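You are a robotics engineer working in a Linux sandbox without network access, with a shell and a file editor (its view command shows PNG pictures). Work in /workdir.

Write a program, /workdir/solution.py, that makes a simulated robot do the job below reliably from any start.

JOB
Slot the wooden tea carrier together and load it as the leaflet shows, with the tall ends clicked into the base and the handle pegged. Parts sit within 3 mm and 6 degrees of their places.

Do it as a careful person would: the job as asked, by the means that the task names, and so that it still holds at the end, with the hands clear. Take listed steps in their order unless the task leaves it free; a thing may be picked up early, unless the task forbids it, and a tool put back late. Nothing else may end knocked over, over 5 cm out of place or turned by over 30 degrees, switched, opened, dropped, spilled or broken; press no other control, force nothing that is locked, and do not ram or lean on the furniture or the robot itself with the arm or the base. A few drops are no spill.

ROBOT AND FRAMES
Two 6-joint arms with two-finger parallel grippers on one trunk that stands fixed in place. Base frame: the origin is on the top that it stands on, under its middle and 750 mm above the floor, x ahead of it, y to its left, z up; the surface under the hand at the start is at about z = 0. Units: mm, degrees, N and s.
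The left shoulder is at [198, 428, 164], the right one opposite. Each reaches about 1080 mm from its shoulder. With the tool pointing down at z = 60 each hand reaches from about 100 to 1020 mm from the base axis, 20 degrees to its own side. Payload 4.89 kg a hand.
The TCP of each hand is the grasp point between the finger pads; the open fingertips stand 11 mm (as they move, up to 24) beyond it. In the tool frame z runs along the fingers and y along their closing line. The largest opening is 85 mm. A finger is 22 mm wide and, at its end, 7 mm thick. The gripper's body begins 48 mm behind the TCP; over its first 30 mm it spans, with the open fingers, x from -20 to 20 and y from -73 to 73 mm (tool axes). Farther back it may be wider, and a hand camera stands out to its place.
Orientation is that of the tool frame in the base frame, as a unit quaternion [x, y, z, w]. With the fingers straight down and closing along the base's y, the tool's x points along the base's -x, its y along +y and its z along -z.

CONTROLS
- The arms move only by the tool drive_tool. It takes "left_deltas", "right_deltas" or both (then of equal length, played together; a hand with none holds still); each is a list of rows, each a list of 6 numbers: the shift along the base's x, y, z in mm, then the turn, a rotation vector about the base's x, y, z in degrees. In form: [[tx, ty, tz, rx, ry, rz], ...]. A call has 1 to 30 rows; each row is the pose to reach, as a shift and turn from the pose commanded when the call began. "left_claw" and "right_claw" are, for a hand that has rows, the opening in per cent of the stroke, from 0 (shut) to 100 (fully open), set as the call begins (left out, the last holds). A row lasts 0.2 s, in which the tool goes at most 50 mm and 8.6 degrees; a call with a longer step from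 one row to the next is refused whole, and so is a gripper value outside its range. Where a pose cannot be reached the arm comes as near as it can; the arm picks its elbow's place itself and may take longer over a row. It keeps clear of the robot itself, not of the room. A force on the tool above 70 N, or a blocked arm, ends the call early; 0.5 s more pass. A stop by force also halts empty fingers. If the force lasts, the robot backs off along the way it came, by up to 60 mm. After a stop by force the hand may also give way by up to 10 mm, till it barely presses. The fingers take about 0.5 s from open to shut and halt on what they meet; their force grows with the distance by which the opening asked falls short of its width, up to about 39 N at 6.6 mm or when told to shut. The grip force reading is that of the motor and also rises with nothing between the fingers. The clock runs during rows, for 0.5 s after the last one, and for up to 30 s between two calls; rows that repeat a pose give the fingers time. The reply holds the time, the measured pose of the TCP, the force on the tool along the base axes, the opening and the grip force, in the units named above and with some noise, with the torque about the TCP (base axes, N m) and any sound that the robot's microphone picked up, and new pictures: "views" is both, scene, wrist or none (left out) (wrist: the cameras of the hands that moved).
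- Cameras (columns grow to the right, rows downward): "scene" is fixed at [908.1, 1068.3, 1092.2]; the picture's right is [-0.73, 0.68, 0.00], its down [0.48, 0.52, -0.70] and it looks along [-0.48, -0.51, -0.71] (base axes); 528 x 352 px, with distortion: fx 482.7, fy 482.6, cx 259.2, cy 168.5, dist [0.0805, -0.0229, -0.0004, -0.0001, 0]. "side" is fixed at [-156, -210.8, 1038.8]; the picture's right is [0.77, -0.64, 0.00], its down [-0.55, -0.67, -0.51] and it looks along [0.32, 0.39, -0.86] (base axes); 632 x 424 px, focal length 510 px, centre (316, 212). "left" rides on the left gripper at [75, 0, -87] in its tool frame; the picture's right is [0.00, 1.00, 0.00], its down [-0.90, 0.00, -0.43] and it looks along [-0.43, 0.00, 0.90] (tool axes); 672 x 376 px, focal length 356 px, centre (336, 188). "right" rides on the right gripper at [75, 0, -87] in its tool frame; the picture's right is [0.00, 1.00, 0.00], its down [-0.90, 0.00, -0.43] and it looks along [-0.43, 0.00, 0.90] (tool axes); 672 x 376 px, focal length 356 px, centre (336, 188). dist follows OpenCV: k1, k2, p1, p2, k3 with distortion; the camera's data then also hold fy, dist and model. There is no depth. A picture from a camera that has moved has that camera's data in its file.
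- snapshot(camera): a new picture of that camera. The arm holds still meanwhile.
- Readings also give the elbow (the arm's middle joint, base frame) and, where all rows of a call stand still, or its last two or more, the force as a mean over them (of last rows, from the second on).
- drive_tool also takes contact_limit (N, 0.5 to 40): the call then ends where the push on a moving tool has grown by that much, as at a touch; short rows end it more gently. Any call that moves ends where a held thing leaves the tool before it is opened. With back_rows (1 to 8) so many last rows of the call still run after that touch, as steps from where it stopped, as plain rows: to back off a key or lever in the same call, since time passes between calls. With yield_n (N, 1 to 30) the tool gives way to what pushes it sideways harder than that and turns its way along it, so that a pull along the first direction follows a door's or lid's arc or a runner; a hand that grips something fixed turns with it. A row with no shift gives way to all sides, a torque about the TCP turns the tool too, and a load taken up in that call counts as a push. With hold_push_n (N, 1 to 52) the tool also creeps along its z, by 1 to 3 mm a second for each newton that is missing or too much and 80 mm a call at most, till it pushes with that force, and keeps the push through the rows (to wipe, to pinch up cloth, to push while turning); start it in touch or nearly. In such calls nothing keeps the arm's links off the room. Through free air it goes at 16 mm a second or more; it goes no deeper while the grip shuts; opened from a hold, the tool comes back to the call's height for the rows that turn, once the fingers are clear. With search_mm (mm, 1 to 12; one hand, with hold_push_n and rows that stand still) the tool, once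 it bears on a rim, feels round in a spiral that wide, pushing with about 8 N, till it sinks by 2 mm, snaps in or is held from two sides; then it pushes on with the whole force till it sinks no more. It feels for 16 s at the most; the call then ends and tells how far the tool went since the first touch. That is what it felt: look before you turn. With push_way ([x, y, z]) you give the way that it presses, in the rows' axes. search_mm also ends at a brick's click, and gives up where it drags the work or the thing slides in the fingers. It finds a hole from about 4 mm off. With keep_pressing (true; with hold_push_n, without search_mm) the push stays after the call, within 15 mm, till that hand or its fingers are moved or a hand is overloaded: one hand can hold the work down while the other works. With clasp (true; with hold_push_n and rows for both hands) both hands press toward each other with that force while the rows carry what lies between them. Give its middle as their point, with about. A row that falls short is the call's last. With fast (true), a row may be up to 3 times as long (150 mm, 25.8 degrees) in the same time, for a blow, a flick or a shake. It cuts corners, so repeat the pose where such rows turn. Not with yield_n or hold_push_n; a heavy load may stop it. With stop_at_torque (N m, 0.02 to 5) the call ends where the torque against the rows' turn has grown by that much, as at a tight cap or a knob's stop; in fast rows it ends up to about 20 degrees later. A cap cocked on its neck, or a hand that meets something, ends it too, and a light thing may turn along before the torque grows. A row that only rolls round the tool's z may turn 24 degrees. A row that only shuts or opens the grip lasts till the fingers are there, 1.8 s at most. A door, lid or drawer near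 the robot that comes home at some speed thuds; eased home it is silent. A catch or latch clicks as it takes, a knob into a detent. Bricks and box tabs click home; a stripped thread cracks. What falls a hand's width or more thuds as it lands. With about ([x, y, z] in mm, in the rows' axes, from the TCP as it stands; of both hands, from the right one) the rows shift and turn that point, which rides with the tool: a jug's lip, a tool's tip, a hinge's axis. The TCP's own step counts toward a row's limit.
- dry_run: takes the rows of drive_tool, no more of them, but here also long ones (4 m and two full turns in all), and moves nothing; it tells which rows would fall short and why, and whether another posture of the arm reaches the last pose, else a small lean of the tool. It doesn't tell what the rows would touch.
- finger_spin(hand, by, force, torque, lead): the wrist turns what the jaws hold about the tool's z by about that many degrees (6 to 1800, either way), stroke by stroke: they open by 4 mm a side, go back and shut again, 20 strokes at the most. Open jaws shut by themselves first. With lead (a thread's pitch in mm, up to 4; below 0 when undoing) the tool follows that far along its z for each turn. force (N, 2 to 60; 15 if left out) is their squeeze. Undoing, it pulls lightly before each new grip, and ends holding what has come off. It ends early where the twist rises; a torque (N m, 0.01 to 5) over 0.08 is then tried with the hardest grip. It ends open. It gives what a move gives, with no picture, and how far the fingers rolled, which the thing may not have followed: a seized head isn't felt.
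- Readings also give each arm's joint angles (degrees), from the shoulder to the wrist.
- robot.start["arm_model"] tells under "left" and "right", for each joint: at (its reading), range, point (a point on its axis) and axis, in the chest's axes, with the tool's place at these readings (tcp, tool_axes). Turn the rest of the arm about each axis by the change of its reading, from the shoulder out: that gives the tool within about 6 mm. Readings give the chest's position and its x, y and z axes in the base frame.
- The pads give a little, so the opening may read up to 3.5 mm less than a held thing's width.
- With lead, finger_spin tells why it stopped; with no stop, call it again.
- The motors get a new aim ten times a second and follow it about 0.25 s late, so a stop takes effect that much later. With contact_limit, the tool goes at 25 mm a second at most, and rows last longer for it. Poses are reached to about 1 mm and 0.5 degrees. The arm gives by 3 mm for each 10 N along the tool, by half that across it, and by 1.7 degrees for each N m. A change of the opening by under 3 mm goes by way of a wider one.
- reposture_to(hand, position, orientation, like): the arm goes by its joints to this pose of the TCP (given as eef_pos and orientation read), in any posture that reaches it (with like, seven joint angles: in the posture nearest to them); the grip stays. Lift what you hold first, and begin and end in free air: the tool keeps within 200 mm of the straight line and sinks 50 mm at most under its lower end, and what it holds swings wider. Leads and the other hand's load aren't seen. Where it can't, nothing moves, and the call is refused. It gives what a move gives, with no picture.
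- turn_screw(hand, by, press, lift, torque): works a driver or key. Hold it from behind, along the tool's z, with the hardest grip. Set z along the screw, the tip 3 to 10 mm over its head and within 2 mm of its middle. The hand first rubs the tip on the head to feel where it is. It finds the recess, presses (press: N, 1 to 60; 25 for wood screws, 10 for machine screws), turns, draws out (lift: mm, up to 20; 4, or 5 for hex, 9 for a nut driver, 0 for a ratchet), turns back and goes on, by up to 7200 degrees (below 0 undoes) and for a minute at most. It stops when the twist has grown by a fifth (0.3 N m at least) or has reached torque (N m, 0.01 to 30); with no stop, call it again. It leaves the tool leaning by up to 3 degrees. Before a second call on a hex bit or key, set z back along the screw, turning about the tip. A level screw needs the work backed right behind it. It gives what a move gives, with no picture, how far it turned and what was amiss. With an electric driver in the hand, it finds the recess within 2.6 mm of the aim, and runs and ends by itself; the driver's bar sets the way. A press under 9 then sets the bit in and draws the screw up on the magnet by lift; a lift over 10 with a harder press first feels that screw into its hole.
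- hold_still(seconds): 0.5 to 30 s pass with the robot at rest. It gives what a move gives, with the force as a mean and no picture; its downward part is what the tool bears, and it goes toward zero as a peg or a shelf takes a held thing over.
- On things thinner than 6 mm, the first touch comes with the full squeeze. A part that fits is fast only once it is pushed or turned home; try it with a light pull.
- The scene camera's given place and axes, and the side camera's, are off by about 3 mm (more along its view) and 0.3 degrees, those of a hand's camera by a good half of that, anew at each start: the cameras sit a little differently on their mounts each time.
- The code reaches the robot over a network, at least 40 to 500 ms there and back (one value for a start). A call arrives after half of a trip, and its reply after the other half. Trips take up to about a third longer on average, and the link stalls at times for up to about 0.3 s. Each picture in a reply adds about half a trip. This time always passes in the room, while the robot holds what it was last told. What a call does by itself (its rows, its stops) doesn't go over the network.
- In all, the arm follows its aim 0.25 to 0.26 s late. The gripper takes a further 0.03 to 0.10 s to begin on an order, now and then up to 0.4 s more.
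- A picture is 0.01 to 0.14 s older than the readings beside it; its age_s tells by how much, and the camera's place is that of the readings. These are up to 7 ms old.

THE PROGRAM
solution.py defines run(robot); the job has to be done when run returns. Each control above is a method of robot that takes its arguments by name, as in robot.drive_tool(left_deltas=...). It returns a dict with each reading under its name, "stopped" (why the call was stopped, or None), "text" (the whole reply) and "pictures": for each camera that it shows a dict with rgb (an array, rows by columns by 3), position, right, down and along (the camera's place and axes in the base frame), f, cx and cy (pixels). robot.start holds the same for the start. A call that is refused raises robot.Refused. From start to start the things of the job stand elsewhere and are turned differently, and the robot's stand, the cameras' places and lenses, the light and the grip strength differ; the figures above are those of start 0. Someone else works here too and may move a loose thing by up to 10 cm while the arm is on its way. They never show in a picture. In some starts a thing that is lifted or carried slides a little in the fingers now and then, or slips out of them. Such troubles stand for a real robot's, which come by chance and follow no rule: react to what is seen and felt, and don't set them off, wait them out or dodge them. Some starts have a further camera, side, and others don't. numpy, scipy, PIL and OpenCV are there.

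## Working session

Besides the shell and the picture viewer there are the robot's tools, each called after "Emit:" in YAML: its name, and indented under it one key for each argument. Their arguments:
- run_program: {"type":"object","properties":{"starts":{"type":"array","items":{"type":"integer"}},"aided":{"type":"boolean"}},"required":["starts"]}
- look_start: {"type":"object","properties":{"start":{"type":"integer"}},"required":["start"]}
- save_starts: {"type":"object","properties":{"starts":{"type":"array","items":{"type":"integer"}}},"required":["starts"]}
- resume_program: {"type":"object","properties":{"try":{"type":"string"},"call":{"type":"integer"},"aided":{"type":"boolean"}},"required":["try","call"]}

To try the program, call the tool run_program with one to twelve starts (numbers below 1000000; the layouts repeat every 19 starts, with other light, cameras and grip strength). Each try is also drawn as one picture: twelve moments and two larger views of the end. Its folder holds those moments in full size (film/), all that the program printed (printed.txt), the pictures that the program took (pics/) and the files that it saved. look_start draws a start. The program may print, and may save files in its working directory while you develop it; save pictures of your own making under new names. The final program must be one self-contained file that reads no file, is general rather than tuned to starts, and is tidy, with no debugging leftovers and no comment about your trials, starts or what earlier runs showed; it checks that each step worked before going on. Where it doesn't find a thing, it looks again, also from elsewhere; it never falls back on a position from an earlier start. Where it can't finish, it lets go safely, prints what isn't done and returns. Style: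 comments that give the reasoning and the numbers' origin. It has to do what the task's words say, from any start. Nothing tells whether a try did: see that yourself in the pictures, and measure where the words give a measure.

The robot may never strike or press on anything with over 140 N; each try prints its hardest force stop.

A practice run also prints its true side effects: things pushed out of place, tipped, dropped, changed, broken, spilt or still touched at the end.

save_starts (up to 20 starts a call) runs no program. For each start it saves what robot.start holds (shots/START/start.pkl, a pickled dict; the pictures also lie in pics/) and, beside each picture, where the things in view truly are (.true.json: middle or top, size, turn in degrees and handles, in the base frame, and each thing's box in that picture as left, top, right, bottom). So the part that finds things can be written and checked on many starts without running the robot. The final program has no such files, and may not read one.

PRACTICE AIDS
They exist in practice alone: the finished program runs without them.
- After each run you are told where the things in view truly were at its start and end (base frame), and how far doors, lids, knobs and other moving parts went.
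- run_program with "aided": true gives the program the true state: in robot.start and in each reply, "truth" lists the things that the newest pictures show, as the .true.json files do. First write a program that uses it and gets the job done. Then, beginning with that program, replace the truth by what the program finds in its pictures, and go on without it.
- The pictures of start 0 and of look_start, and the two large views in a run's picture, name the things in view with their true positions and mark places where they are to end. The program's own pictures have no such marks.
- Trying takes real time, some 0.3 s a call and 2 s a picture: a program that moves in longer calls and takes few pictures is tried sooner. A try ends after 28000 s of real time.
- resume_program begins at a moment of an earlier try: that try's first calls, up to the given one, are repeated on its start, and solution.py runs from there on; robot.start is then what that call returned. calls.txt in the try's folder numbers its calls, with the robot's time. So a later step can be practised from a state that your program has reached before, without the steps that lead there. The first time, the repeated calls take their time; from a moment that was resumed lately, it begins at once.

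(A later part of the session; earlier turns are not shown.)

```bash
cd /workdir; cat src/h_job.py
```

```text
# ---------------------------------------------------------------------------------------------
# The job
# ---------------------------------------------------------------------------------------------

CELL_X, CELL_Y = 76.0, 37.0  # the middles of the cells between the boards
BAR_LEVEL = GROOVE_FLOOR + WINDOW - 8  # the windows' sill
CARRIER_TOP = GROOVE_FLOOR + 134
FACES = 149 + END_GROOVE + 4, 149 - END_GROOVE + 4  # how far from home the bar meets the tall ends
ORDER = [TALL_END] * 2 + [CROSS] * 2 + [CENTRE] + [RAIL] * 2 + [BAR] + [PEG] * 2 + [CUP] * 4 + [POT, CREAMER, LID]
PUSH = {TALL_END: 16, CROSS: 8, CENTRE: 10, RAIL: 10, LID: 3}  # the catch takes at 9 N
FAIR = 150     # the cost of a plan above which other ways are tried first
PATIENCE = 14  # troubles in a row before the work is given up; six steps in vain count as one


def places_for(shape, carrier):
    """The places of a kind of part, as the leaflet shows them. Each way starts where the part
    is still some 10 mm clear of everything, for it to be measured there."""
    base = carrier[0]

    def host(kind):
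        return next(thing for thing in carrier if thing.shape is kind)

    def from_above(on, at, *heights, **options):
        return Place(on, at, [moved(at, height * Z) for height in heights], **options)

    def past_bar(on, at, height, last=6):
        """A 55 mm thing would graze the bar, so it keeps 4 mm further out till it is below."""
        _, y, foot = (inv(base.pose) @ on.pose @ at)[:3, 3]
        out = 4 * np.sign(y) * on.pose[:3, :3].T @ base.pose[:3, 1]
        under = BAR_LEVEL - 4 - foot - height
        return Place(on, at, [moved(at, shift) for shift in (
            out + (CARRIER_TOP + 10 - foot) * Z, out + under * Z, (under - 3) * Z, last * Z)])

    far = 1 if base.pose[0, 1] > 0 else -1  # the side of the carrier away from the robot
    if shape in (TALL_END, CROSS):
        groove = END_GROOVE if shape is TALL_END else CROSS_GROOVE
        return [from_above(base, pose(x, 0, GROOVE_FLOOR, 90), 24, 15) for x in (-groove, groove)]
    if shape is CENTRE:  # it has 2 mm of room at either end between the tall ends
        return [from_above(base, pose(0, 0, BASE_TOP), CARRIER_TOP + 12 - BASE_TOP, 46)]
    if shape is RAIL:
        return [from_above(base, pose(0, y, BASE_TOP), 56, 46) for y in (-RAIL_NOTCH, RAIL_NOTCH)]
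    if shape is BAR:  # from either end, 1 mm above the sills
        at = pose(0, 0, BAR_LEVEL)
        return [Place(base, at, [moved(at, (FACES[0] + 15) * end * X + Z)], drop=1) for end in (-1, 1)]
    if shape is PEG:  # once half its shaft is in, it drops home by itself
        return [from_above(host(BAR), pose(x, 0, 14 - PEG_SHAFT), 46, cost=cost, drop=drop)
                for x in (-PEG_HOLE, PEG_HOLE) for cost, drop in ((0, 0), (15, 11))]
    if shape is CUP:
        return [past_bar(base, pose(x, y, BASE_TOP), 68) for x in (-CELL_X, CELL_X) for y in (-CELL_Y, CELL_Y)]
    if shape is POT:
        return [past_bar(base, pose(0, far * CELL_Y, BASE_TOP), 58)]
    if shape is CREAMER:  # the spout points outward
        return [past_bar(base, pose(0, -far * CELL_Y, BASE_TOP, -90 * far), 42)]
    return [past_bar(host(POT), pose(z=58 - 6.5), 10, 11)]  # the lid's plug sinks 6.5 mm into the pot


class Hands:
    """The single moves: taking a thing up, fitting it into its place, and letting it go."""

    def __init__(self, rig, eyes):
        self.rig, self.eyes = rig, eyes
        self.watchers = []  # the arms whose cameras are on the joint that is being made

    def arrive(self, arm, runs_of, group):
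        """Takes the hand to the start of its runs, and finds the things that they lead to."""
        def start():
            return runs_of()[0].poses[0]

        self.rig.travel(arm, start(), runs_of())
        if group and (not self.eyes.locate(arm, group) or norm(delta(arm.tool, start())) > 15):
            self.rig.travel(arm, start(), runs_of())

    def grasp(self, plan, runs_of):
        """Shuts the fingers on a thing, after a last look from just short of it. Returns the
        thing's pose in the tool frame."""
        rig, arm, thing = self.rig, plan.arm, plan.thing
        rig.open(arm, plan.grip.come)
        self.arrive(arm, runs_of, thing.group)
        rig.line(arm, moved(plan.entry, max(arm.tool[2, 3] - plan.entry[2, 3], 0) * Z), plan.entry)
        views = [self.eyes.look(arm)]
        if not self.eyes.confirm(thing.group, views, 3) and not thing.fallen:  # that may lie half hidden
            raise Missing(thing.group)
        if len(thing.group) > 1:  # it has some play in its rack or its place
            fit(views, [Body([thing], [1, 1, 0, 0, 0, 1] if thing.shape.round else [0.3, 0.3, 0, 1, 0, 0.2])],
                rig.things)
        return self.shut_on(plan)

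    def shut_on(self, plan):
        """Goes by feel from the entry to the grasp and shuts the fingers; backs off if that fails."""
        rig, arm, thing, grip = self.rig, plan.arm, plan.thing, plan.grip
        rig.settle(arm, plan.entry, within=0.8)
        entry, grasp = arm.aim, plan.grasp
        try:
            if rig.feel(arm, grasp @ inv(plan.entry) @ entry, 5) and norm(delta(arm.tool, grasp)[:3]) > 2:
                raise Trouble(f"the fingers met something on their way to the {thing.name}")
            rig.drive(arm, [arm.aim], 0)
            # A round thing that lies may be caught at a wider or narrower part than was meant.
            if abs(arm.gap - grip.width) > (max(4, grip.rough * grip.width / 4) if thing.shape.round else 2.5):
                raise Trouble(f"the fingers shut to {arm.gap:.0f} mm on the {thing.name}, not to {grip.width:.0f}")
        except Trouble:
            rig.open(arm, grip.come)
            rig.feel(arm, entry, 8, 8)
            raise
        # The pads centre the thing and square it to themselves; the rest stays as it was seen.
        return twist(untwist(inv(arm.tool) @ grasp) * (1, 0, 1, 0, 1, 0)) @ inv(grip.tool)

    def take(self, plan):
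        rig, arm, thing = self.rig, plan.arm, plan.thing
        grip = self.grasp(plan, lambda: plan.taking(rig.touching(thing)))
        way_out = plan.way_out @ inv(plan.grasp) @ arm.aim
        arm.hold(thing, grip)
        thing.leave()
        rig.line(arm, way_out, speed=15)
        rig.line(arm, lifted(arm.aim, arm.gap, arm.load))

    def hand_over(self, give, take):
        """One hand holds a thing out; the other looks at it and takes it."""
        rig, giver, taker, thing = self.rig, give.arm, take.arm, give.thing
        self.arrive(giver, give.putting, [])
        rig.open(taker, take.grip.come)
        views = self.watch(give) + self.watch(give, from_above=True)
        self.measure(give, [self.eyes.look(giver)] + views)
        for back in (SLANT, 0):
            # Its own camera alone tells the taker where the thing is by its own readings.
            fit(views, [Body([thing], [2] * 6, thing.pose @ pose(*thing.shape.middle))], rig.things)
            giver.grip = inv(giver.tool) @ thing.pose
            run = Run([take.entry @ pose(z=-back), take.grasp], take.grip.come)
            if rig.room_for(taker, [run], giver.bare_balls(giver.q, give.grip.come)[0]) < -4:
                raise NoWay(f"the {thing.name} is not held so that the {taker.name} hand can take it")
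            if back:
                rig.travel(taker, run.poses[0], alone=True)
                views.append(self.eyes.look(taker))
        rig.line(taker, take.entry)
        taker.hold(thing, self.shut_on(take))
        giver.held = None
        rig.open(giver, give.grip.come)
        rig.line(giver, giver.aim @ pose(z=-SLANT), speed=15)

    def watch(self, plan, from_above=False):
        """A list with the other hand's picture of the held part and its joint. The holding hand's
        own camera lies in the plane in which a part can slide between the pads, and sees little
        of that."""
        arm, thing = plan.arm, plan.thing
        points = np.vstack([apply(thing.pose, thing.shape.box), apply(plan.goal, thing.shape.middle)])
        if thing.shape is PEG:  # only its shaft shows from the side
            points = apply(thing.pose, beads((0, 0, 12), (0, 0, -20), 8))
        if thing.shape is BAR:  # from its leading half to the tall end ahead
            ahead = (plan.goal[:3, 3] - plan.way()[0][:3, 3]) @ thing.pose[:3, 0]
            points = apply(thing.pose, [(x * np.sign(ahead), y, z) for x in (30, 230)
                                        for y in (-40, 40) for z in (-60, 20)])
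        across = np.degrees(np.arctan2(arm.tool[1, 1], arm.tool[0, 1]))
        downs, headings = ((80, 70, 60, 45), (90, 270)) if from_above else ((35, 45, 55), (0, 180))
        views = self.eyes.view_of([self.rig.other(arm)], points, (280, 340, 400, 470), downs,
                                  across + np.array(headings), [thing], plan.putting())
        self.watchers = [arm] + [view.arm for view in views]
        return views

    def pictures(self):
        return [self.eyes.look(arm) for arm in self.watchers]

    def measure(self, plan, views, pushed=0):
        """Fits the held part and what it goes into together, to views of both; the first is the
        holding hand's. What the cameras and the arms' readings are off by then drops out. The
        carrier may have been pushed lengthwise by so many mm."""
        things, arm, held, host = self.rig.things, plan.arm, plan.thing, plan.place.host
        mounts = mounts_for(views, arm)
        play = 1.5 if held.shape in CROCKERY else 0.15  # a round wall rocks between flat pads
        swing = 3 if len(views) > 1 or held.shape in BOARDS else 0.5
        slide = 3 if len(views) > 1 or held.shape is not PEG else 0.2  # dark between the pads
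        part = Body([held], [slide, play, slide, play, swing, 0.15], arm.tool)
        bodies = [] if host is GROUND else [levelled([thing for thing in host.group if thing is not held])]
        if pushed:
            scan(views[1:] or views, bodies[0], things, [pushed, 4, 0, 0, 0, 2])
        if bodies:
            fit(views, bodies, things, mounts, (3, 2))
        if slide > 1:
            find_in_hand(views, part, things)
        fit(views, [*bodies, part], things, mounts, (3, 2, 1, 0.5))
        if host.shape in (BAR, POT):  # these lie loose in the carrier
            fit(views, [Body([host], [3, 1 if host.shape is BAR else 3, 0.3, 0.1, 0.1, 0.3])], things)
        arm.grip = inv(arm.tool) @ held.pose

    def clicked(self, plan):
        """Whether the held part is a tall end whose catch has taken."""
        host = plan.place.host
        return (plan.thing.shape is TALL_END and host.shape is BASE
                and self.rig.clicks > sum(thing.shape is TALL_END for thing in host.group))

    def lower(self, plan):
        """Lowers the held part into its place by feel. Returns whether it got home."""
        rig, arm, shape = self.rig, plan.arm, plan.thing.shape
        way, foot = plan.tools()[:-1], arm.grip[:3, 3]
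        joint = shape in PUSH and plan.place.host is not GROUND

        def short():
            return plan.thing.pose[2, 3] - plan.goal[2, 3]

        if shape in (CENTRE, *CROCKERY) and len(way) > 1:
            rig.settle(arm, way[0], foot, 0.8)
        if any(rig.feel(arm, tool, 2.5) for tool in way[1:]):  # a harder touch turns it in the pads
            return False
        rig.settle(arm, way[-1], foot, 0.5)
        touched = rig.feel(arm, moved(arm.aim, -(short() + 8) * Z), 5 if joint else 2.5, 2)
        if not joint:
            return touched and short() < 8  # whatever else it could stand on is much higher
        search = {"search_mm": 3} if short() > 2.5 else {}
        rig.drive(arm, [arm.aim] * (2 if search else 5), hold_push_n=PUSH[shape], push_way=[0, 0, -1], **search)
        if shape is TALL_END and plan.place.host.shape is BASE:
            return self.clicked(plan)
        if short() < 6:  # it may have slid in the pads instead of going in
            self.measure(plan, self.pictures())
        return short() < 3 and tilt_of(inv(plan.goal) @ plan.thing.pose) < (4 if shape is LID else 1.5)

    def slide(self, plan):
        """Slides the bar through both windows in stages. A miss would push the light carrier
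        along almost unfelt, so each stage is looked at, from the side and from above."""
        rig, arm, misses = self.rig, plan.arm, 0
        for _ in range(14):
            start, home = plan.tools()
            home = moved(home, plan.place.drop * Z)
            way = unit(home[:3, 3] - start[:3, 3])
            short = (home[:3, 3] - arm.tool[:3, 3]) @ way
            if short < 3 or misses > 3:
                if abs(short) < 3:
                    rig.settle(arm, home)
                return misses <= 3
            tip = apply(arm.grip, (149 * np.sign(plan.thing.pose[:3, 0] @ way), 0, 7))
            face = next((face for face in FACES if -9 < short - face < 6), None)
            if face:  # it has not gone in
                misses, stop = misses + 1, face + 12
            else:
                rig.settle(arm, moved(home, -short * way), tip)
                stops = FACES[0] - 15, 150, FACES[1] + 12, FACES[1] - 15
                stop = next((stop for stop in stops if stop < short - 8), 0)
            rig.feel(arm, moved(arm.aim, (short - stop) * way), 3, 1.5 if stop + 15 in FACES else 6)
            views = self.watch(plan, from_above=True) + self.watch(plan)
            self.measure(plan, [self.eyes.look(arm)] + views, pushed=16)
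        return False

    def peg(self, plan):
        """Tries for the hole in hops from 4 mm above the bar. The tip finds it from about 1 mm off,
        so the hops go round a hexagon, and then along the pads, where the peg may have slid.
        Rubbing about for it would drag the bar along."""
        rig, arm = self.rig, plan.arm
        home, height = plan.tools()[-1], PEG_SHAFT + 4
        along = unit(np.cross(home[:3, 1], Z))
        for a, b in ((0, 0), (-1.8, 0), (0.9, 1.6), (0.9, -1.6), (-0.9, 1.6), (-0.9, -1.6), (1.8, 0),
                     (-3.6, 0), (3.6, 0)):
            above = moved(home, a * along + b * np.cross(Z, along) + height * Z)
            if not rig.feel(arm, above, 3):
                rig.settle(arm, above, arm.grip[:3, 3], 0.6)
                # 8 N let the tip's chamfer find the hole; the rest of the way is free.
                rig.feel(arm, moved(arm.aim, (PEG_SHAFT - 12 - height) * Z), 8, 2)
            short = arm.tool[2, 3] - home[2, 3]
            if short < PEG_SHAFT - 9:
                if not plan.place.drop:
                    rig.feel(arm, moved(arm.aim, -(short + 4) * Z), 4, 2)
                return True
            height = short + 4
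            rig.line(arm, moved(arm.aim, 4 * Z))
        return False

    def back_out(self, plan):
        """Takes the held part back along its way, by feel."""
        *way, home = plan.tools()
        for tool in way[::-1]:
            if norm(tool[:3, 3] - home[:3, 3]) > norm(plan.arm.tool[:3, 3] - home[:3, 3]) + 1:
< truncated lines 271-404 >
..."""The parts that are not yet in the carrier, in the leaflet's order."""
        shapes = list(ORDER)
        for thing in self.carrier[1:]:
            shapes.remove(thing.shape)
        return shapes

    def to_mend(self):
        """The things in the carrier that need a hand again, the least tried first. Which tall
        end has let go cannot be heard. Half the tolerance is left for the error of seeing."""
        ends = self.fitted(TALL_END)
        things = ends if self.rig.clicks < len(ends) else []
        things += [thing for thing, error in self.errors.items() if error > 0.55]
        return sorted((thing for thing in things if self.mended[thing] < 3), key=self.mended.__getitem__)

    def free_places(self, shape):
        return [place for place in places_for(shape, self.carrier)
                if all(norm((place.pose - thing.pose)[:3, 3]) > 25 for thing in self.fitted(shape))]

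    # --- the steps ---

    def step(self):
        if self.lost:
            self.recover()
        elif self.holder:
            self.put_down()
        elif self.to_mend():
            self.mend(self.to_mend()[0])
        elif self.to_do():
            self.take_next()
        else:
            self.inspect()

    def recover(self):
        """Finds what is missing. A part may have dropped back into its rack, or into its place."""
        missing, thing = self.lost[0], self.lost[0].group[0]
        places = self.free_places(thing.shape) if self.to_do()[:1] == [thing.shape] else []
        self.eyes.find_again(missing.group, missing.region,
                             [place.pose for place in places + self.planner.slots(thing)])
        self.lost.pop(0)
        limits = (3, 3, 3, 4, 1, 3) if thing.shape in BOARDS else (5, 5, 5, UPRIGHT, UPRIGHT, 15)
        for place, turn in itertools.product(places, same_looking(thing.shape)):
            if np.all(np.abs(untwist(inv(place.pose @ turn) @ thing.pose)) < limits):
                thing.pose, thing.fallen = place.pose @ turn, False
                thing.join(place.host)
                self.places[thing] = self.places.get(place.host, HERE) @ place.at @ turn
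                if thing.shape in (BAR, *CROCKERY):
                    self.review(thing, self.both_sides([thing]))
                print(f"The {thing.name} has dropped into its place.")
                return

    def take_next(self):
        shape = self.to_do()[0]
        # The first tall end is a handle by which the carrier can be drawn to a better place.
        if len(self.carrier) == 2 and not self.roomy(0) and self.shift_carrier(lambda: self.roomy(12)):
            return
        things, places = self.loose(shape), self.free_places(shape)
        fallen = [thing for thing in things if thing.fallen]
        tiers = [(ROOMY, FAIR), (NEAR_ROBOT, FAIR), (NEAR_ROBOT, np.inf)] + [(BRUSHING, np.inf)] * bool(fallen)
        for self.planner.margins, bound in tiers:
            plan = next(filter(None, self.planner.ways_up(things, places, bound)), None)
            if plan:
                break
        self.planner.margins = ROOMY
        if plan:
            self.plan, self.puts = plan, 0
            self.hands.take(plan)
            return
        if not self.shift_carrier(lambda: self.planner.choose(things, self.free_places(shape))
                                  or self.planner.choose(fallen, None, np.inf, rough_grips)):
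            raise Missing((fallen or things)[0].group, f"no hand can bring the {shape.name} to its place as it is seen")
        self.lost += [Missing([thing]) for thing in fallen if not self.holder]  # it may have leant on the carrier

    def roomy(self, spare):
        """Whether the arms can work round the carrier where it stands. A shoulder sweeps 222 mm
        wide at its height, and the bar needs a free way to one of the tall ends."""
        rig, (bar,) = self.rig, self.loose(BAR)
        corners = [(a * x, b * y, 0) for x, y in ((114, 28), (149, 9)) for a in (-1, 1) for b in (-1, 1)]
        corners = apply(self.carrier[0].pose, corners)[:, :2]
        if min(norm(corners - arm.hub[:2]).min() for arm in rig.arms) < 222 + spare:
            return False
        with rig.imagining(without=[thing for shape in BOARDS for thing in self.loose(shape)]):
            places = [place for place in self.free_places(BAR) if gaps_to(
                KEEP_OUT + rig.things, Thing(BAR, place.host.pose @ place.way[0]).balls[None])[0] > 6 + spare / 2]
            return places and any(self.planner.best_put(arm, bar, grip, places)[1] for arm in rig.arms
                                  for grip in grips_for(BAR) if grip.cost < 10 and grip.tool[0, 3] < -100)

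    def shift_carrier(self, good):
        """Draws the carrier to the nearest pose that is `good`, or else first takes a piece of
        crockery out of the way. Returns whether it could."""
        rig, planner, base = self.rig, self.planner, self.carrier[0]
        others = [thing for thing in rig.things if thing not in self.carrier]
        crockery = [thing for thing in others if thing.shape in CROCKERY and not thing.fallen]
        fixed = KEEP_OUT + [thing for thing in others if thing not in crockery]
        body, start, options = Body(self.carrier), base.pose, []
        handles = self.fitted(RAIL if self.fitted(BAR) else TALL_END)  # the bar is in the way at the ends
        for end, far, heading, yaw in itertools.product(handles, (15, 30, 50, 75, 100, 130, 160),
                                                        range(0, 360, 30), (0, -12, 12, -25, 25, -40, 40)):
            shift = pose(*far * pose(yaw=heading)[:2, 0], 0, yaw)
            way = sweep([end.pose, start @ shift @ self.places[end]], 20, 8) @ inv(self.places[end])
            balls = np.array([Thing(BASE, T).balls for T in way])

            def blocks(things, margin):
                gaps = gaps_to(things, balls)
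                return gaps.min() < min(gaps[0], 10) - 0.5 or gaps[-1] < min(gaps[0], margin) - 0.5

            if not blocks(fixed, 12):
                in_way = [thing for thing in crockery if blocks([thing], 25)]
                options.append((far + 3 * abs(yaw) + 150 * len(in_way), end, shift, way, in_way))
        patience = 80  # each test of a pose may take a few seconds
        for _, end, shift, way, in_way in sorted(options, key=lambda option: option[0]):
            with rig.imagining(without=in_way):
                body.place(way[-1])
                worth_it = good()
                body.place(start)
                plan = worth_it and planner.in_place(end, base, shift @ self.places[end], grips_for(end.shape))
            patience -= len(self.carrier) > 2
            if plan and in_way:
                with rig.imagining(besides=[Thing(BASE, T) for T in way]):
                    spots = planner.spots(in_way[0])
                plan = spots and planner.choose(in_way[:1], spots)
            if plan:
                self.plan, self.puts = plan, 0
                if in_way:
                    self.hands.take(plan)
                else:
                    self.hands.draw(plan, self.carrier)
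                    self.eyes.locate(plan.arm, self.carrier)
                    print("The carrier is drawn to where the arms have room.")
            if plan or not patience:
                return bool(plan)
        return False

    def put_down(self):
        """Takes the held thing where it was meant to go; if that has failed, the next best way."""
        arm, plans, thing = self.holder, [self.plan], self.holder.held
        if self.puts or self.plan.place is None:
            due = self.to_do()[:1] == [thing.shape]
            ways = self.planner.ways_down(arm, self.plan.grip, self.free_places(thing.shape) if due else [], self.puts)
            plans = next(filter(None, ways), None)
        self.puts += 1
        if plans is None:
            raise Trouble(f"there is no room to put the {thing.name} down")
        self.plan = plans[0]
        if len(plans) > 1:
            try:
                self.hands.hand_over(*plans)
            finally:
                if self.holder is not arm:
                    self.plan, self.puts = plans[1], 0
            print(f"The {thing.name} is handed over.")
            return
        self.hands.put(self.plan)
        if thing in self.carrier:
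            self.check(self.plan)
        elif thing.fallen:  # it will have toppled
            self.lost.append(Missing([thing]))

    def mend(self, thing):
        """Presses a tall end home again, or slides a loose thing to the middle of its place."""
        self.mended[thing] += 1
        grips = touches() if thing.shape is TALL_END else grips_for(thing.shape)
        self.plan = self.planner.in_place(thing, self.carrier[0], self.places[thing], grips)
        if self.plan and thing.shape is TALL_END:
            self.hands.press(self.plan)
        elif self.plan and thing.shape is BAR:
            self.hands.draw(self.plan, [thing, *self.riders(thing)])
            self.review(thing, self.both_sides([thing]))
        elif self.plan:
            self.hands.centre(self.plan, self.error_of)
            self.review(thing, self.hands.pictures())

    # --- the checks ---

    def riders(self, thing):
        """What moves along with a thing in the carrier."""
        return self.fitted({BAR: PEG, POT: LID, LID: POT}.get(thing.shape))

    def check(self, plan):
        """Makes sure that the part just let go sits in its place. The boards were seen in their
        joints while they were held, and cannot leave them."""
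        thing, host = plan.thing, plan.place.host
        self.places[thing] = self.places.get(host, HERE) @ plan.place.at @ plan.turn_out
        if thing.shape is PEG:
            height = self.hands.peg_top(plan)
            if abs(height) > 4:
                thing.leave()
                raise Missing([thing], f"the peg's top is felt {height:+.0f} mm off its height")
        elif thing.shape not in BOARDS:
            self.review(thing, self.hands.pictures())
        print(f"The {thing.name} is in its place.")

    def error_of(self, thing, views):
        """How far a thing that lies loose in the carrier is off its place, as a share of the 3 mm
        and 6 degrees allowed; None if the views do not show it near there."""
        things, base = self.rig.things, self.carrier[0]
        fit(views, [levelled(self.carrier)], things, mounts_for(views, views[0].arm), (3, 2, 1, 0.5))
        goal, spout = base.pose @ self.places[thing], thing.shape is CREAMER
        body = Body([thing], [3, 3, 0.3, 0.1, 0.1, 5 if spout else 0.3], riders=self.riders(thing))
        believed = thing.pose
        body.place(goal @ pose(yaw=spout * yaw_of(inv(goal) @ believed)))
        scan(views, body, things, [8, 2 if thing.shape is BAR else 8, 0, 0, 0, 0])
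        if spout and not self.holder:  # the fingers may hide it
            find_spout(views, body, things)
        fit(views, [body], things)
        off = inv(goal) @ thing.pose
        if support(views, [thing], things) > PRESENT:
            return max(norm(off[:3, 3]) / 3, abs(yaw_of(off)) / 6)
        body.place(believed)
        return None

    def review(self, thing, views):
        """Notes how well a loose thing sits. Bad news has to be borne out by a view of its own."""
        error = self.error_of(thing, views)
        for extra, downs in enumerate(((75, 85, 60), (50, 40, 60))):
            if error is None or error > 0.55 and not extra:
                views = views + self.eyes.close_view([thing], downs)
                error = self.error_of(thing, views)
        self.errors[thing] = error
        if error is None:
            del self.errors[thing]
            thing.leave()
            raise Missing([thing], f"the {thing.name} is not seen in its place")

    def both_sides(self, things):
        across = yaw_of(self.carrier[0].pose) + 90
        return [view for turn in (0, 180) for view in self.eyes.close_view(things, (62, 72, 52), [across + turn])]

    def inspect(self):
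        """Looks the loaded carrier over."""
        views = self.both_sides(self.carrier)
        if not self.eyes.confirm(self.carrier, views[:1]):
            raise Missing(self.carrier)
        for thing in self.fitted(BAR, CUP, CREAMER, LID):  # the lid hides the pot, and tells for it
            self.review(thing, views)
        self.inspected = True

    # --- the whole ---

    def learn_from(self, trouble):
        """What is missing has to be found, and a pose that gave trouble is shunned. A loose thing
        that the fingers have fumbled may have fallen over."""
        plan = self.plan
        if isinstance(trouble, Missing):
            self.lost.append(trouble)
        elif plan and not self.lost and not self.holder:
            self.planner.shunned.append((plan.arm, plan.grasp))
            if not isinstance(trouble, NoWay) and len(plan.thing.group) == 1:
                plan.thing.fallen = True
                self.lost.append(Missing([plan.thing]))
        elif plan and not self.lost and plan.place:
            self.planner.shunned.append((plan.arm, plan.tools()[-1]))

    def work(self):
        self.eyes.survey()
        troubles, least_left, shaken = 0, len(ORDER), False
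        while self.to_do() or self.to_mend() or not self.inspected:
            try:
                if shaken:
                    self.hands.rise()
                shaken = False
                self.step()
                troubles += 1 / 6
            except Trouble as trouble:
                print(f"Trouble: {trouble}.")
                troubles, shaken = troubles + 1, True
                self.learn_from(trouble)
            if len(self.to_do()) < least_left:
                troubles, least_left = 0, len(self.to_do())
            if troubles > PATIENCE:
                raise Trouble("the work does not get on")

    def finish(self):
        """Puts down what is still held, takes the hands clear and tells what is not done."""
        for _ in range(4):
            try:
                self.hands.rise()
                if self.holder:
                    self.puts = 4
                    self.put_down()
                break
            except Trouble as trouble:
                print(f"Trouble: {trouble}.")
        left = [f"{shape.name} not in its place" for shape in self.to_do()]
        left += [f"{thing.name} off its place" for thing, error in self.errors.items() if error > 1]
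        if self.rig.clicks < len(self.fitted(TALL_END)):
            left.append("a tall end not clicked in")
        if not left and not self.inspected:
            left.append("the last look at the carrier")
        print("Not done: " + ", ".join(left) + "." if left else "The carrier is assembled and loaded.")


def run(robot):
    job = Job(robot)
    try:
        job.work()
    except Exception as trouble:  # whatever it was, the hands still have to let go safely
        print(f"Giving up: {trouble}.")
    job.finish()
```

```bash
cd /workdir; cat dev/lg.sh; dev/lg.sh 038_start119 290 560 200 | head -120
```

```text
#!/bin/bash
# lg.sh run from to : log lines between two call numbers
awk -v a=$2 -v b=$3 '/^   #[0-9]+ /{n=substr($1,2)+0} n>=a && n<=b' /workdir/runs/$1/log.txt | sed 's/np.float64//g; s/\(left\|right\) joints allow[^]]*]//g; s/stopped in row \([0-9]*\).*tool got/STOP\1/; s/contact_limit/cl/; s/  */ /g' | cut -c1-${4:-170}
 #290 snap left
 measured m290 handle bar 3 slip [ 1.2 -0. -0.7 0. -0.2 -0.5] host [-4. 0.5 -0. 0.1] sup [46 61 53] goal [-53.9 -0.2 1.2 -0.2 0.3 -0.1] TRUE [ 32.2 0.2 114. ] tilt 0 yaw 0 mine-true [21.6 0.1 0.2] til
 #291 t472 l 2 [364.9 172.7 137.1] F [-0.1 -0.4 -0.6] gap 18.3 
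 #292 t473 l 2 [364.1 174.2 138. ] F [ 0.8 -0.3 -0.4] gap 18.3 
 #293 t474 l 2 [364.2 173.1 137. ] F [0.1 1. 0.2] gap 18.3 
 #294 t479 l 20 {'cl': 3} [359.9 143.6 137. ] F [ 1.9 -0.1 0.1] gap 18.3 
 #295 t481 r 9 [ 312.7 -116.2 273.6] F [ 0.3 -1. -0.4] gap 16.1 
 #296 snap right
 #297 t484 r 9 [ 440. -142.3 231.3] F [ 0.7 0.8 -0.1] gap 16.1 
 #298 snap right
 #299 snap left
 measured m299 handle bar 3 slip [-1.3 -0. 0.1 -0. 0.1 -0.3] host [-0. 0.2 0.5 0.1] sup [40 62 59] goal [-25.3 -0.4 0.6 0. -0.1 0.1] TRUE [ 2.8 1.4 114. ] tilt 0 yaw 1 mine-true [22.5 -0.9 -0.4] tilt 
 #300 t487 l 5 {'cl': 3} [357. 120.9 136.8] F [-0.5 -0.3 0. ] gap 18.3 heard: pop STOP5
 #301 t489 r 9 [ 311.2 -137.4 274.4] F [ 0.4 -0.3 0.3] gap 16.1 
 #302 snap right
 #303 t492 r 9 [ 437.3 -163.5 231.7] F [0.2 0.8 0.1] gap 16.1 
 #304 snap right
 #305 snap left
 measured m305 handle bar 3 slip [ 0.1 -0. -0.1 -0. 0.2 0. ] host [-1.4 0. -0. 0. ] sup [46 62 58] goal [-3.1 -0.3 0.8 -0.1 -0.2 -0.1] TRUE [-19.2 0.6 114. ] tilt 0 yaw -1 mine-true [22.6 -0.2 -0.3] t
 #306 t494 l 2 [356.8 120.8 137.7] F [ 1.1 -0.2 -0.9] gap 18.3 
 #307 t494 l 2 [356.6 121.5 137.7] F [ 0.1 -0.2 -0.5] gap 18.3 
 #308 t495 l 2 [356.3 121.1 137.2] F [-0.1 0.4 -0.2] gap 18.3 
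 #309 t496 l 1 {'cl': 3} [356. 117.7 137.1] F [-0.8 0.2 -0.4] gap 18.3 
 #310 t498 r 9 [ 308.9 -140.5 275. ] F [-0.3 -0.2 0.1] gap 16.1 
 #311 snap right
 #312 t501 r 9 [ 441.2 -137. 231.6] F [ 0.9 1.1 -0.2] gap 16.1 
 #313 snap right
 #314 snap left
 measured m314 handle bar 3 slip [ 1.2 -0. 0.1 -0. -0. -0. ] host [-0.8 0.1 -0. 0. ] sup [41 62 59] goal [-0.2 -0.3 0.6 0. -0.1 0.5] TRUE [-22.2 0.2 113. ] tilt 0 yaw 0 mine-true [22.4 0.1 0.6] tilt 0
 #315 t503 l 2 [357.3 117.9 138. ] F [-0.2 -0.5 0.6] gap 18.3 
 #316 t504 l 2 [356.3 117.9 137.9] F [0.2 0.5 0.3] gap 18.3 
 slide True [ 0.1 0.2 0.7 0. 0.2 -0. ]
 #317 t505 l 1 {'left_claw': 32.94117647058823} [356.3 117.8 137.4] F [-1.1 -0.5 1.1] gap 27.9 
 #318 t506 l 6 [355.9 117.9 167.5] F [ 0.3 -0.5 -1.2] gap 27.9 
 #319 t508 l 3 [356.8 117. 190.6] F [ 0.4 -0.1 0. ] gap 27.9 
 #320 snap left
 #321 snap right
 error c321 handle bar 2 0.4 [ 0.8 -0.6 0.6 -0. ] sup 0.58 TRUE [-22.2 0.2 113. ] tilt 0 yaw 0 mine-true [21.1 0.6 0.6] tilt 0.2
>> The handle bar is in its place.
== step at #321 real 598s cpu 50s
>> mend tall end 0.00
 #322 t509 l 1 {'left_claw': 0.0} [356.9 117. 190.5] F [-0.1 0.2 -0.4] gap 0.0 
 #323 t515 r 24 [ 195.3 -239.5 640. ] F [ 0. -0.2 0.5] gap 16.1 
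 #324 t516 l 6 [355.4 107.8 325.8] F [0.2 0.7 0.6] gap 0.0 
 #325 snap left
 confirm base True [ 0.7 -0.1 0. ] 0.63
 #326 t518 l 6 [354.1 110.1 174. ] F [ 0.3 0. -0.5] gap 0.0 
 #327 t520 l 7 {'cl': 4} [355.4 109.5 165.9] F [0.3 0.4 0.9] gap 0.0 heard: snap STOP6
 #328 t522 l 5 {'hold_push_n': 12, 'push_way': [0, 0, -1]} [355.3 109.5 165.8] F [ 0.4 1.4 12.1] gap 0.0 
 #329 t523 l 3 [354.5 108.4 185.4] F [-0.4 -0.4 -0.4] gap 0.0 
== step at #329 real 612s cpu 50s
GRASP peg [220.3 275. 0. 0. -0. -0. ] right grip [ -3. 0. 51. 180. 0. 180.] to handle bar [130. 0. -10. 0. 0. 0.] drop 0
 #330 t527 r 1 {'right_claw': 38.8235294117647} [ 195.5 -239.5 640. ] F [ 0.6 0.9 -0.3] gap 33.2 
 #331 t531 l 17 [139.8 211.1 639.2] F [-0.5 0.5 -0.5] gap 0.0 
 #332 t536 r 20 [216.1 275.6 187.8] F [-0.1 -0.1 0.6] gap 33.2 
 #333 snap right
 confirm peg True [ 1.1 -0.5 0. ] 0.74
 #334 t538 r 6 [219.4 275.6 79.3] F [ 0.3 -0.6 0.5] gap 33.2 
 #335 snap right
 confirm peg True [-0. 0.3 -0. ] 0.63
 #336 t539 r 2 [220.2 272. 79.1] F [ 0.4 0.7 -0.8] gap 33.2 
 #337 t541 r 8 {'cl': 5} [220.9 271.4 49.7] F [-0.5 -0.4 -0.5] gap 33.2 
 #338 t542 r 1 {'right_claw': 0.0} [220.9 271.4 49.4] F [ 0.5 -0.7 0.1] gap 14.8 
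 grasped at [221.5 274.8 0. 0. -0. -0. ] hold off [-0.2 0. 0.2 0. -0.1 0. ]
 #339 t544 r 5 [221. 270.9 80.1] F [-0.3 0.3 -0.5] gap 14.8 
 #340 t545 r 6 [220.8 270.4 214.5] F [0.4 0.2 0.1] gap 14.8 
== step at #340 real 635s cpu 54s
 #341 t546 l 1 [139.9 211.1 639.3] F [ 0.6 -0.2 0.5] gap 0.0 
 #342 t549 r 13 [ 322.2 -139.3 215.4] F [0. 0.2 0.5] gap 14.8 
 #343 snap right
 confirm base True [ 1. -0.1 -0.1] 0.68
 #344 t550 r 1 [ 322.6 -138.3 214.7] F [ 0. -0.3 -0.3] gap 14.8 
 #345 t552 r 3 {'cl': 3} [ 321.4 -138.2 199.8] F [-0.2 -1.2 0.3] gap 14.8 
 #346 t555 l 14 [221. -77. 278.6] F [-0.5 0.8 -0.3] gap 0.0 
 #347 snap left
 #348 snap right
 measured m348 peg 2 slip [-0.5 -0.1 -1. 0. 1.1 0. ] host [-0.4 -0.2 0.2 0.2] sup [33 59] goal [ 1.1 1.6 45.9 -0.3 1.1 0.4] TRUE [-128.3 1.7 167. ] tilt 0 yaw -5 mine-true [-0.3 0.2 0.2] tilt 1.1
 #349 t557 r 5 {'cl': 3} [ 322. -138.7 180.5] F [ 0.4 1. -0.5] gap 14.8 
 #350 t558 r 2 [ 322.1 -140.5 181.6] F [ 0. 0.3 -0.7] gap 14.8 
 #351 t559 r 2 [ 322. -141.2 181.3] F [ 0.1 0.2 -0.4] gap 14.8 
 #352 t560 r 2 [ 322.7 -141.2 181.9] F [ 0.5 -1.2 -0.6] gap 14.8 
 #353 t562 r 8 {'cl': 8} [ 323.1 -141.1 178.3] F [-1. 0.8 0.7] gap 14.8 STOP5
 #354 t562 r 1 [ 322.7 -141.3 181.6] F [ 0.1 0. -0.5] gap 14.8 
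 #355 t563 r 1 {'cl': 3} [ 321.7 -143. 181.7] F [-0.7 -0.5 -0.1] gap 14.8 
 #356 t564 r 2 [ 321.7 -143.2 181.7] F [0.4 0.2 0.8] gap 14.8 
 #357 t565 r 2 [ 322.9 -143.3 182.6] F [ 0.5 -1.1 -0.9] gap 14.8 
 #358 t566 r 2 [ 321.8 -142.2 182.6] F [ 0.5 -0.1 -0.6] gap 14.8 
 #359 t568 r 9 {'cl': 8} [ 322.3 -141.9 178.3] F [0.8 0.2 1. ] gap 14.8 STOP6
 #360 t568 r 1 [ 321.4 -142. 181.9] F [0. 0. 0.2] gap 14.8 
 #361 t569 r 1 {'cl': 3} [ 320.4 -140.1 181.9] F [0.2 0. 0.3] gap 14.8 
 #362 t570 r 2 [ 320.5 -140.2 183.2] F [-0.1 -0.9 1.1] gap 14.8 
 #363 t571 r 2 [ 321.5 -139.1 182. ] F [-0.3 -0.4 -0.6] gap 14.8 
 #364 t572 r 2 [ 320.5 -140.1 182. ] F [ 0. -0.3 -0.7] gap 14.8 
 #365 t574 r 9 {'cl': 8} [ 320.5 -139.7 178.1] F [ 0.5 -0.2 1.9] gap 14.8 STOP5
 #366 t574 r 1 [ 320.4 -139.9 181.1] F [-0.3 -0.4 1. ] gap 14.8 
 #367 t575 r 1 {'cl': 3} [ 323.8 -141.4 181.2] F [ 0.5 0.6 -0.4] gap 14.8 
 #368 t576 r 2 [ 323.9 -139.8 182.7] F [-0.5 0.6 -0.7] gap 14.8 
 #369 t577 r 2 [ 323.9 -139.8 182.6] F [0.9 0.6 0.8] gap 14.8 
 #370 t578 r 2 [ 323.9 -140.9 182.3] F [ 0.8 0.9 -0.1] gap 14.8 
 #371 t580 r 9 {'cl': 8} [ 324.3 -140.6 178.1] F [0. 0.5 1. ] gap 14.8 STOP6
 #372 t580 r 1 [ 323.9 -140.6 181.5] F [ 0.4 -0.1 0.3] gap 14.8 
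 #373 t581 r 1 {'cl': 3} [ 320.5 -141.8 182.4] F [-0.3 0.4 0.3] gap 14.8 
 #374 t583 r 9 {'cl': 8} [ 321. -141.6 178.2] F [-0.2 0.2 1.1] gap 14.8 STOP6
 #375 t584 r 1 [ 320.8 -141.7 181.2] F [-0.3 0.6 -0.8] gap 14.8 
 #376 t584 r 1 {'cl': 3} [ 323.6 -142.2 180.9] F [ 1.1 0.3 -0.4] gap 14.8 
 #377 t585 r 2 [ 323.5 -142.2 183.1] F [ 0.3 -0.7 0. ] gap 14.8 
 #378 t586 r 2 [ 324.6 -142.2 181.9] F [-0.3 0.3 -0.2] gap 14.8 
 #379 t587 r 2 [ 323.7 -142.3 181.9] F [-0.1 0.2 -1.3] gap 14.8 
 #380 t589 r 9 {'cl': 8} [ 323.8 -141.5 178.4] F [-0.4 -0.5 1.2] gap 14.8 STOP5
 #381 t590 r 1 [ 323.5 -142.5 182.3] F [-0.1 0.3 -0.5] gap 14.8 
 #382 t590 r 1 {'cl': 3} [ 321.9 -139.7 182. ] F [0.1 1.1 0.4] gap 14.8 
 #383 t591 r 2 [ 323.1 -138.7 182.9] F [0.2 0.2 0. ] gap 14.8 
 #384 t592 r 2 [ 321.9 -139.7 181.8] F [-0.9 -0.5 -0.1] gap 14.8 
 #385 t593 r 2 [ 321.9 -139.8 182.8] F [-0.4 0.1 0.2] gap 14.8 
 #386 t595 r 9 {'cl': 8} [ 323.3 -139.5 178.2] F [ 0.2 -0.5 2. ] gap 14.8 STOP6
 #387 t596 r 1 [ 322.3 -139.8 182.1] F [0.5 0.8 0. ] gap 14.8 
 #388 t597 r 2 {'cl': 3} [ 321.2 -143.8 182.1] F [ 1. -0.2 -0.7] gap 14.8 
 #389 t598 r 2 [ 322. -145.1 182.2] F [ 0.2 0.3 -0.8] gap 14.8 
 #390 t598 r 2 [ 321.9 -145.1 182.3] F [ 0. 1.2 -0.3] gap 14.8 
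 #391 t600 r 2 [ 321.6 -144.1 182.4] F [-0.4 0.6 0.1] gap 14.8 
```

```bash
cd /workdir; sed -n 268,408p src/h_job.py
```

```text
        for tool in way[::-1]:
            if norm(tool[:3, 3] - home[:3, 3]) > norm(plan.arm.tool[:3, 3] - home[:3, 3]) + 1:
                self.rig.feel(plan.arm, tool, 6, 8)

    def put(self, plan):
        """Takes the held part to the start of its way, measures it there and fits it, a few times
        if need be."""
        rig, arm, thing, host = self.rig, plan.arm, plan.thing, plan.place.host
        fitting = self.lower
        if host.group[0].shape is BASE:
            fitting = {BAR: self.slide, PEG: self.peg}.get(thing.shape, fitting)
        self.arrive(arm, plan.putting, [] if host is GROUND else host.group)
        # It may have slid down in the pads by some 20 mm, so the end of its descent is felt.
        start = plan.tools()[0]
        rig.line(arm, moved(start, np.clip(arm.tool[2, 3] - start[2, 3], 0, 18) * Z), speed=30)
        for _ in range(3):
            if rig.feel(arm, plan.tools()[0], 3, 6) and not self.clicked(plan):
                rig.feel(arm, moved(arm.aim, 10 * Z), 3)
            if self.clicked(plan):
                break
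            views = self.watch(plan, from_above=True) if fitting == self.slide else []
            views += self.watch(plan)
            self.measure(plan, [self.eyes.look(arm)] + views)
            if rig.room_for(arm, plan.putting()) < rig.least_slack(arm):
                raise NoWay(f"there is no room to put the {thing.name} in as it is held")
            if fitting(plan):
                break
            self.back_out(plan)
        else:
            raise Trouble(f"the {thing.name} does not go into its place")
        thing.pose, thing.fallen = plan.goal, tilt_of(plan.goal) > 1
        if host is not GROUND:
            thing.join(host)
        self.let_go(plan)

    def let_go(self, plan):
        rig, arm = self.rig, plan.arm
        arm.held = None
        rig.open(arm, plan.grip.go)
        rig.line(arm, moved(arm.aim, 30 * Z), speed=10)
        rig.line(arm, lifted(arm.aim, arm.gap))

    def draw(self, plan, load):
        """Grasps a thing where it stands, and slides it to its goal along with the rest of the load."""
        rig, arm = self.rig, plan.arm
        hold = self.grasp(plan, plan.putting)
        start, target = arm.tool, plan.goal @ inv(hold)
        target[2, 3] = start[2, 3]
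        if not rig.feel(arm, target @ inv(start) @ arm.aim, 12, 3):  # the carrier slides at under 6 N
            rig.settle(arm, target, hold[:3, 3])
        change = arm.tool @ inv(start)
        for thing in load:
            thing.pose = change @ thing.pose
        levelled(plan.thing.group)
        self.let_go(plan)

    def centre(self, plan, locate):
        """Slides a piece of crockery to the middle of its place. It shifts as the pads shut on it,
        so it is watched meanwhile; locate(thing, views) tells where it stands."""
        rig, arm, thing = self.rig, plan.arm, plan.thing
        arm.hold(thing, self.grasp(plan, plan.putting))
        try:
            self.watch(plan)
            for _ in range(3):
                locate(thing, self.pictures())
                arm.grip, off = inv(arm.tool) @ thing.pose, inv(thing.pose) @ plan.goal
                turn = yaw_of(off) if thing.shape is CREAMER else 0
                if norm(off[:2, 3]) < 0.7 and abs(turn) < 1.5:
                    break
                target = moved(thing.pose @ pose(yaw=turn), (plan.goal - thing.pose)[:3, 3] * (1, 1, 0))
                rig.feel(arm, target @ inv(thing.pose) @ arm.aim, 6, 2)
        finally:
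            self.let_go(plan)

    def press(self, plan):
        """Presses a tall end back into its catch, with shut fingers on its top."""
        rig, arm = self.rig, plan.arm
        rig.drive(arm, [arm.aim], 0)
        self.arrive(arm, plan.putting, plan.thing.group)
        rig.line(arm, moved(plan.grasp, 8 * Z))
        if rig.feel(arm, moved(arm.aim, -14 * Z), 4, 2):
            rig.drive(arm, [arm.aim] * 5, hold_push_n=12, push_way=[0, 0, -1])
        rig.line(arm, lifted(arm.aim, 0))

    def peg_top(self, plan):
        """How far the top of a peg is above its proper height, as the shut fingers feel it."""
        rig, arm = self.rig, plan.arm
        tips = apply(arm.aim, [(x, 0, fingertip(0)) for x in (-9, 9)])
        lowest = tips[tips[:, 2] < tips[:, 2].min() + 2].mean(0)
        tool = moved(arm.aim, apply(plan.goal, (0, 0, 50)) - lowest)
        rig.drive(arm, [arm.aim], 0)
        rig.line(arm, moved(tool, (arm.aim[2, 3] - tool[2, 3]) * Z))
        rig.feel(arm, moved(tool, -8 * Z), 3, 2)
        height = arm.tool[2, 3] - tool[2, 3]
        rig.line(arm, lifted(arm.aim, 0))
        return height

    def rise(self):
        """After a trouble, takes both hands straight up into free air, by feel."""
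        for arm in self.rig.arms:
            for _ in range(3):
                top = lifted(arm.tool, arm.gap, arm.load)
                if top[2, 3] < arm.tool[2, 3] + 8 or not self.rig.feel(arm, top, 8, 8):
                    break


class Job:
    """Works through the leaflet, and finds a way on after each trouble."""

    def __init__(self, robot):
        self.rig = Rig(robot)
        self.eyes, self.planner = Eyes(self.rig), Planner(self.rig)
        self.hands = Hands(self.rig, self.eyes)
        self.plan, self.puts = None, 0  # the plan in hand, and the tries to put its thing down
        self.places = {}  # for each thing in the carrier, its place in the base's frame
        self.errors = {}  # for those that lie loose in it, how far off they were last seen
        self.mended = collections.Counter()  # how often each thing was pressed or set right
        self.lost = []    # what is Missing and has to be found again
        self.inspected = False

    @property
    def carrier(self):
        return next((thing.group for thing in self.rig.things if thing.shape is BASE), [])

    @property
    def holder(self):
        return next((arm for arm in self.rig.arms if arm.held), None)

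    def fitted(self, *shapes):
        return [thing for thing in self.carrier if thing.shape in shapes]

    def loose(self, shape):
        return [thing for thing in self.rig.things if thing.shape is shape and thing not in self.carrier]

    def to_do(self):
        """The parts that are not yet in the carrier, in the leaflet's order."""
        shapes = list(ORDER)
        for thing in self.carrier[1:]:
            shapes.remove(thing.shape)
        return shapes
```

```bash
cd /workdir; dev/lg.sh 038_start119 240 291 260 | grep -v "snap " | tail -n 50; ls runs/038_start119 | head -80 | tr '\n' ' '
```

```text
 #240 t386 r 6 [266.8 -1.5 88.8] F [-0.1 -0.4 -0.1] gap 16.1 
 #241 t388 r 5 [266.6 -0.6 189.7] F [-0.3 0.7 -0.8] gap 16.1 
>> The side rail is in its place.
== step at #241 real 428s cpu 37s
GRASP handle bar [363.7 452.3 24. 9.8 0. -0. ] left grip [-137. -0. 21.9 -0. 0. 180. ] to base [ 0. 0. 115. 0. 0. 0.] drop 1
 #242 t389 l 1 {'left_claw': 40.0} [157. 36.2 226. ] F [ 0.5 -0.3 -0.6] gap 34.0 
 #243 t393 r 15 [ 80.3 -197.1 642.2] F [-0.5 -0.1 -0.5] gap 16.1 
 #244 t397 l 16 [499.3 479.9 193.2] F [ 0.6 0.3 -0.5] gap 34.0 
 confirm handle bar True [-1.5 -0.6 0. ] 0.49
 #246 t399 l 6 [498. 479.7 73.6] F [ 0.4 -0.3 -0.7] gap 34.0 
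 confirm handle bar True [ 0.9 0.3 -0. ] 0.52
 #248 t400 l 2 [498.1 474.5 68.3] F [ 0. 0.1 -0.2] gap 34.0 
 #249 t401 l 2 [499.1 475.4 68.9] F [ 0.5 -0.1 0.3] gap 34.0 
 #250 t402 l 2 [497.5 474.6 67.8] F [ 0.4 -0.3 -0.4] gap 34.0 
 #251 t403 l 6 {'cl': 5} [497.4 474.1 45.6] F [0.1 0.9 0.1] gap 34.0 
 #252 t404 l 1 {'left_claw': 0.0} [497.5 474.1 45.7] F [ 0.2 -0.6 -0.5] gap 18.3 
 grasped at [363.1 451.9 24. 9.8 0. -0. ] hold off [-0.8 0. -0.7 0. 0.4 0. ]
 #253 t406 l 4 [497.2 473.9 67.9] F [-0.1 0.6 -1.1] gap 18.3 
 #254 t407 l 6 [498.5 474.2 195. ] F [ 0.1 -0.7 -0.5] gap 18.3 
== step at #254 real 444s cpu 37s
 #255 t410 l 12 [395.4 410.6 194.8] F [-0.9 0. -1.5] gap 18.3 
 confirm base False [0. 0. 0.] 0.0
 #257 t414 r 12 [283.1 -5.9 366.8] F [-0.4 0. 0.1] gap 16.1 
 confirm base True [ 0. 0. -0.1] 0.75
 #259 t417 r 12 [ 79.2 -195.6 640.1] F [ 0.5 -0.9 -0.2] gap 16.1 
 #260 t418 l 1 [395.3 410.6 195.3] F [-0.5 -0.3 -1.5] gap 18.3 
 #261 t419 l 4 [396.5 411.8 158.8] F [-0.4 0.4 -1. ] gap 18.3 
 #262 t420 l 3 {'cl': 3} [396.3 411.3 141.5] F [-1. -0.1 -0.9] gap 18.3 
 #263 t424 r 11 [288.5 21.6 436.8] F [0.1 0.3 0.4] gap 16.1 
 #265 t427 r 9 [200.2 104.9 269.7] F [ 0.1 0.2 -0.3] gap 16.1 
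 measured m267 handle bar 3 slip [-0.1 -0.1 0.9 0.1 -0.2 -0. ] host [ 2.6 -0.9 -0.6 0.1] sup [47 57 64] goal [-283.9 -0.4 4.5 -0.2 0.2 -0.2] TRUE [273.3 -0.4 117. ] tilt 0 yaw 0 mine-true [10.7 0.8 0.2] tilt 0.2
 #268 t429 l 2 [396.3 411.7 137.4] F [ 0.1 0.2 -0.4] gap 18.3 
 #269 t434 l 22 {'cl': 3} [391.6 379.6 136.3] F [-0.2 0. -0.6] gap 18.3 
 #270 t437 r 10 [317.3 44.2 450.9] F [-1. 0.6 0.3] gap 16.1 
 #272 t441 r 17 [470.6 84.7 231.1] F [-0.1 0.3 0.8] gap 16.1 
 measured m274 handle bar 3 slip [-0. -0.1 -0. 0. -0.1 -0.1] host [-3.9 0.3 0.1 -0.1] sup [44 57 62] goal [-255.6 -0.5 0.1 -0. -0.1 -0.1] TRUE [241. -0.3 113. ] tilt 0 yaw 1 mine-true [14.7 0.8 -0.1] tilt 0.2
 #275 t443 l 2 [391.8 379.7 137.8] F [-1.9 -0.9 -1. ] gap 18.3 
 #276 t448 l 18 {'cl': 3} [378.3 275.5 138. ] F [ 0. 0.8 -1. ] gap 18.3 
 #277 t452 r 11 [353.9 -23.8 330.8] F [0. 0. 0.3] gap 16.1 
 #279 t456 r 14 [514.2 57.3 334.5] F [-0.1 -0.5 -0.9] gap 16.1 
 measured m281 handle bar 3 slip [-9. -0.1 -0.5 0. -0.1 -0. ] host [ 5.4 0.3 0.5 -0.2] sup [46 49 62] goal [-154.4 -0.4 0.9 0.3 -0.1 -0.1] TRUE [135.2 -0.2 114. ] tilt 0 yaw 0 mine-true [19.1 0.6 0.1] tilt 0.1
 #282 t458 l 2 [379.2 275.4 137.9] F [-0.2 -0.5 0.2] gap 18.3 
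 #283 t459 l 2 [379.1 275.4 138.7] F [ 0.6 0.2 -0.5] gap 18.3 
 #284 t460 l 2 [378.4 275.6 138.5] F [ 1. -0.5 0.2] gap 18.3 
 #285 t465 l 18 {'cl': 3} [364.9 172.7 138.6] F [ 0.2 -0.3 -0.2] gap 18.3 
 #286 t467 r 9 [315.4 -84.4 275.6] F [-0.2 0.2 -0.2] gap 16.1 
 #288 t470 r 9 [ 443.8 -112.7 229.9] F [-0.1 -0.2 0.6] gap 16.1 
 measured m290 handle bar 3 slip [ 1.2 -0. -0.7 0. -0.2 -0.5] host [-4. 0.5 -0. 0.1] sup [46 61 53] goal [-53.9 -0.2 1.2 -0.2 0.3 -0.1] TRUE [ 32.2 0.2 114. ] tilt 0 yaw 0 mine-true [21.6 0.1 0.2] tilt 0.3
 #291 t472 l 2 [364.9 172.7 137.1] F [-0.1 -0.4 -0.6] gap 18.3 
c321_0.jpg c321_1.jpg c321_han.pkl calls.txt f542.pkl f542_0.jpg f542_1.jpg f542_2.jpg f542h.pkl f551.pkl f551_0.jpg f551_1.jpg f551_2.jpg f551h.pkl film film.png log.txt m1020.pkl m1020_0.jpg m1020_1.jpg m107.pkl m107_0.jpg m107_1.jpg m115.pkl m115_0.jpg m115_1.jpg m139.pkl m139_0.jpg m139_1.jpg m147.pkl m147_0.jpg m147_1.jpg m170.pkl m170_0.jpg m170_1.jpg m175.pkl m175_0.jpg m175_1.jpg m199.pkl m199_0.jpg m199_1.jpg m207.pkl m207_0.jpg m207_1.jpg m230.pkl m230_0.jpg m230_1.jpg m238.pkl m238_0.jpg m238_1.jpg m267.pkl m267_0.jpg m267_1.jpg m267_2.jpg m274.pkl m274_0.jpg m274_1.jpg m274_2.jpg m281.pkl m281_0.jpg m281_1.jpg m281_2.jpg m290.pkl m290_0.jpg m290_1.jpg m290_2.jpg m299.pkl m299_0.jpg m299_1.jpg m299_2.jpg m305.pkl m305_0.jpg m305_1.jpg m305_2.jpg m314.pkl m314_0.jpg m314_1.jpg m314_2.jpg m348.pkl m348_0.jpg 
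```

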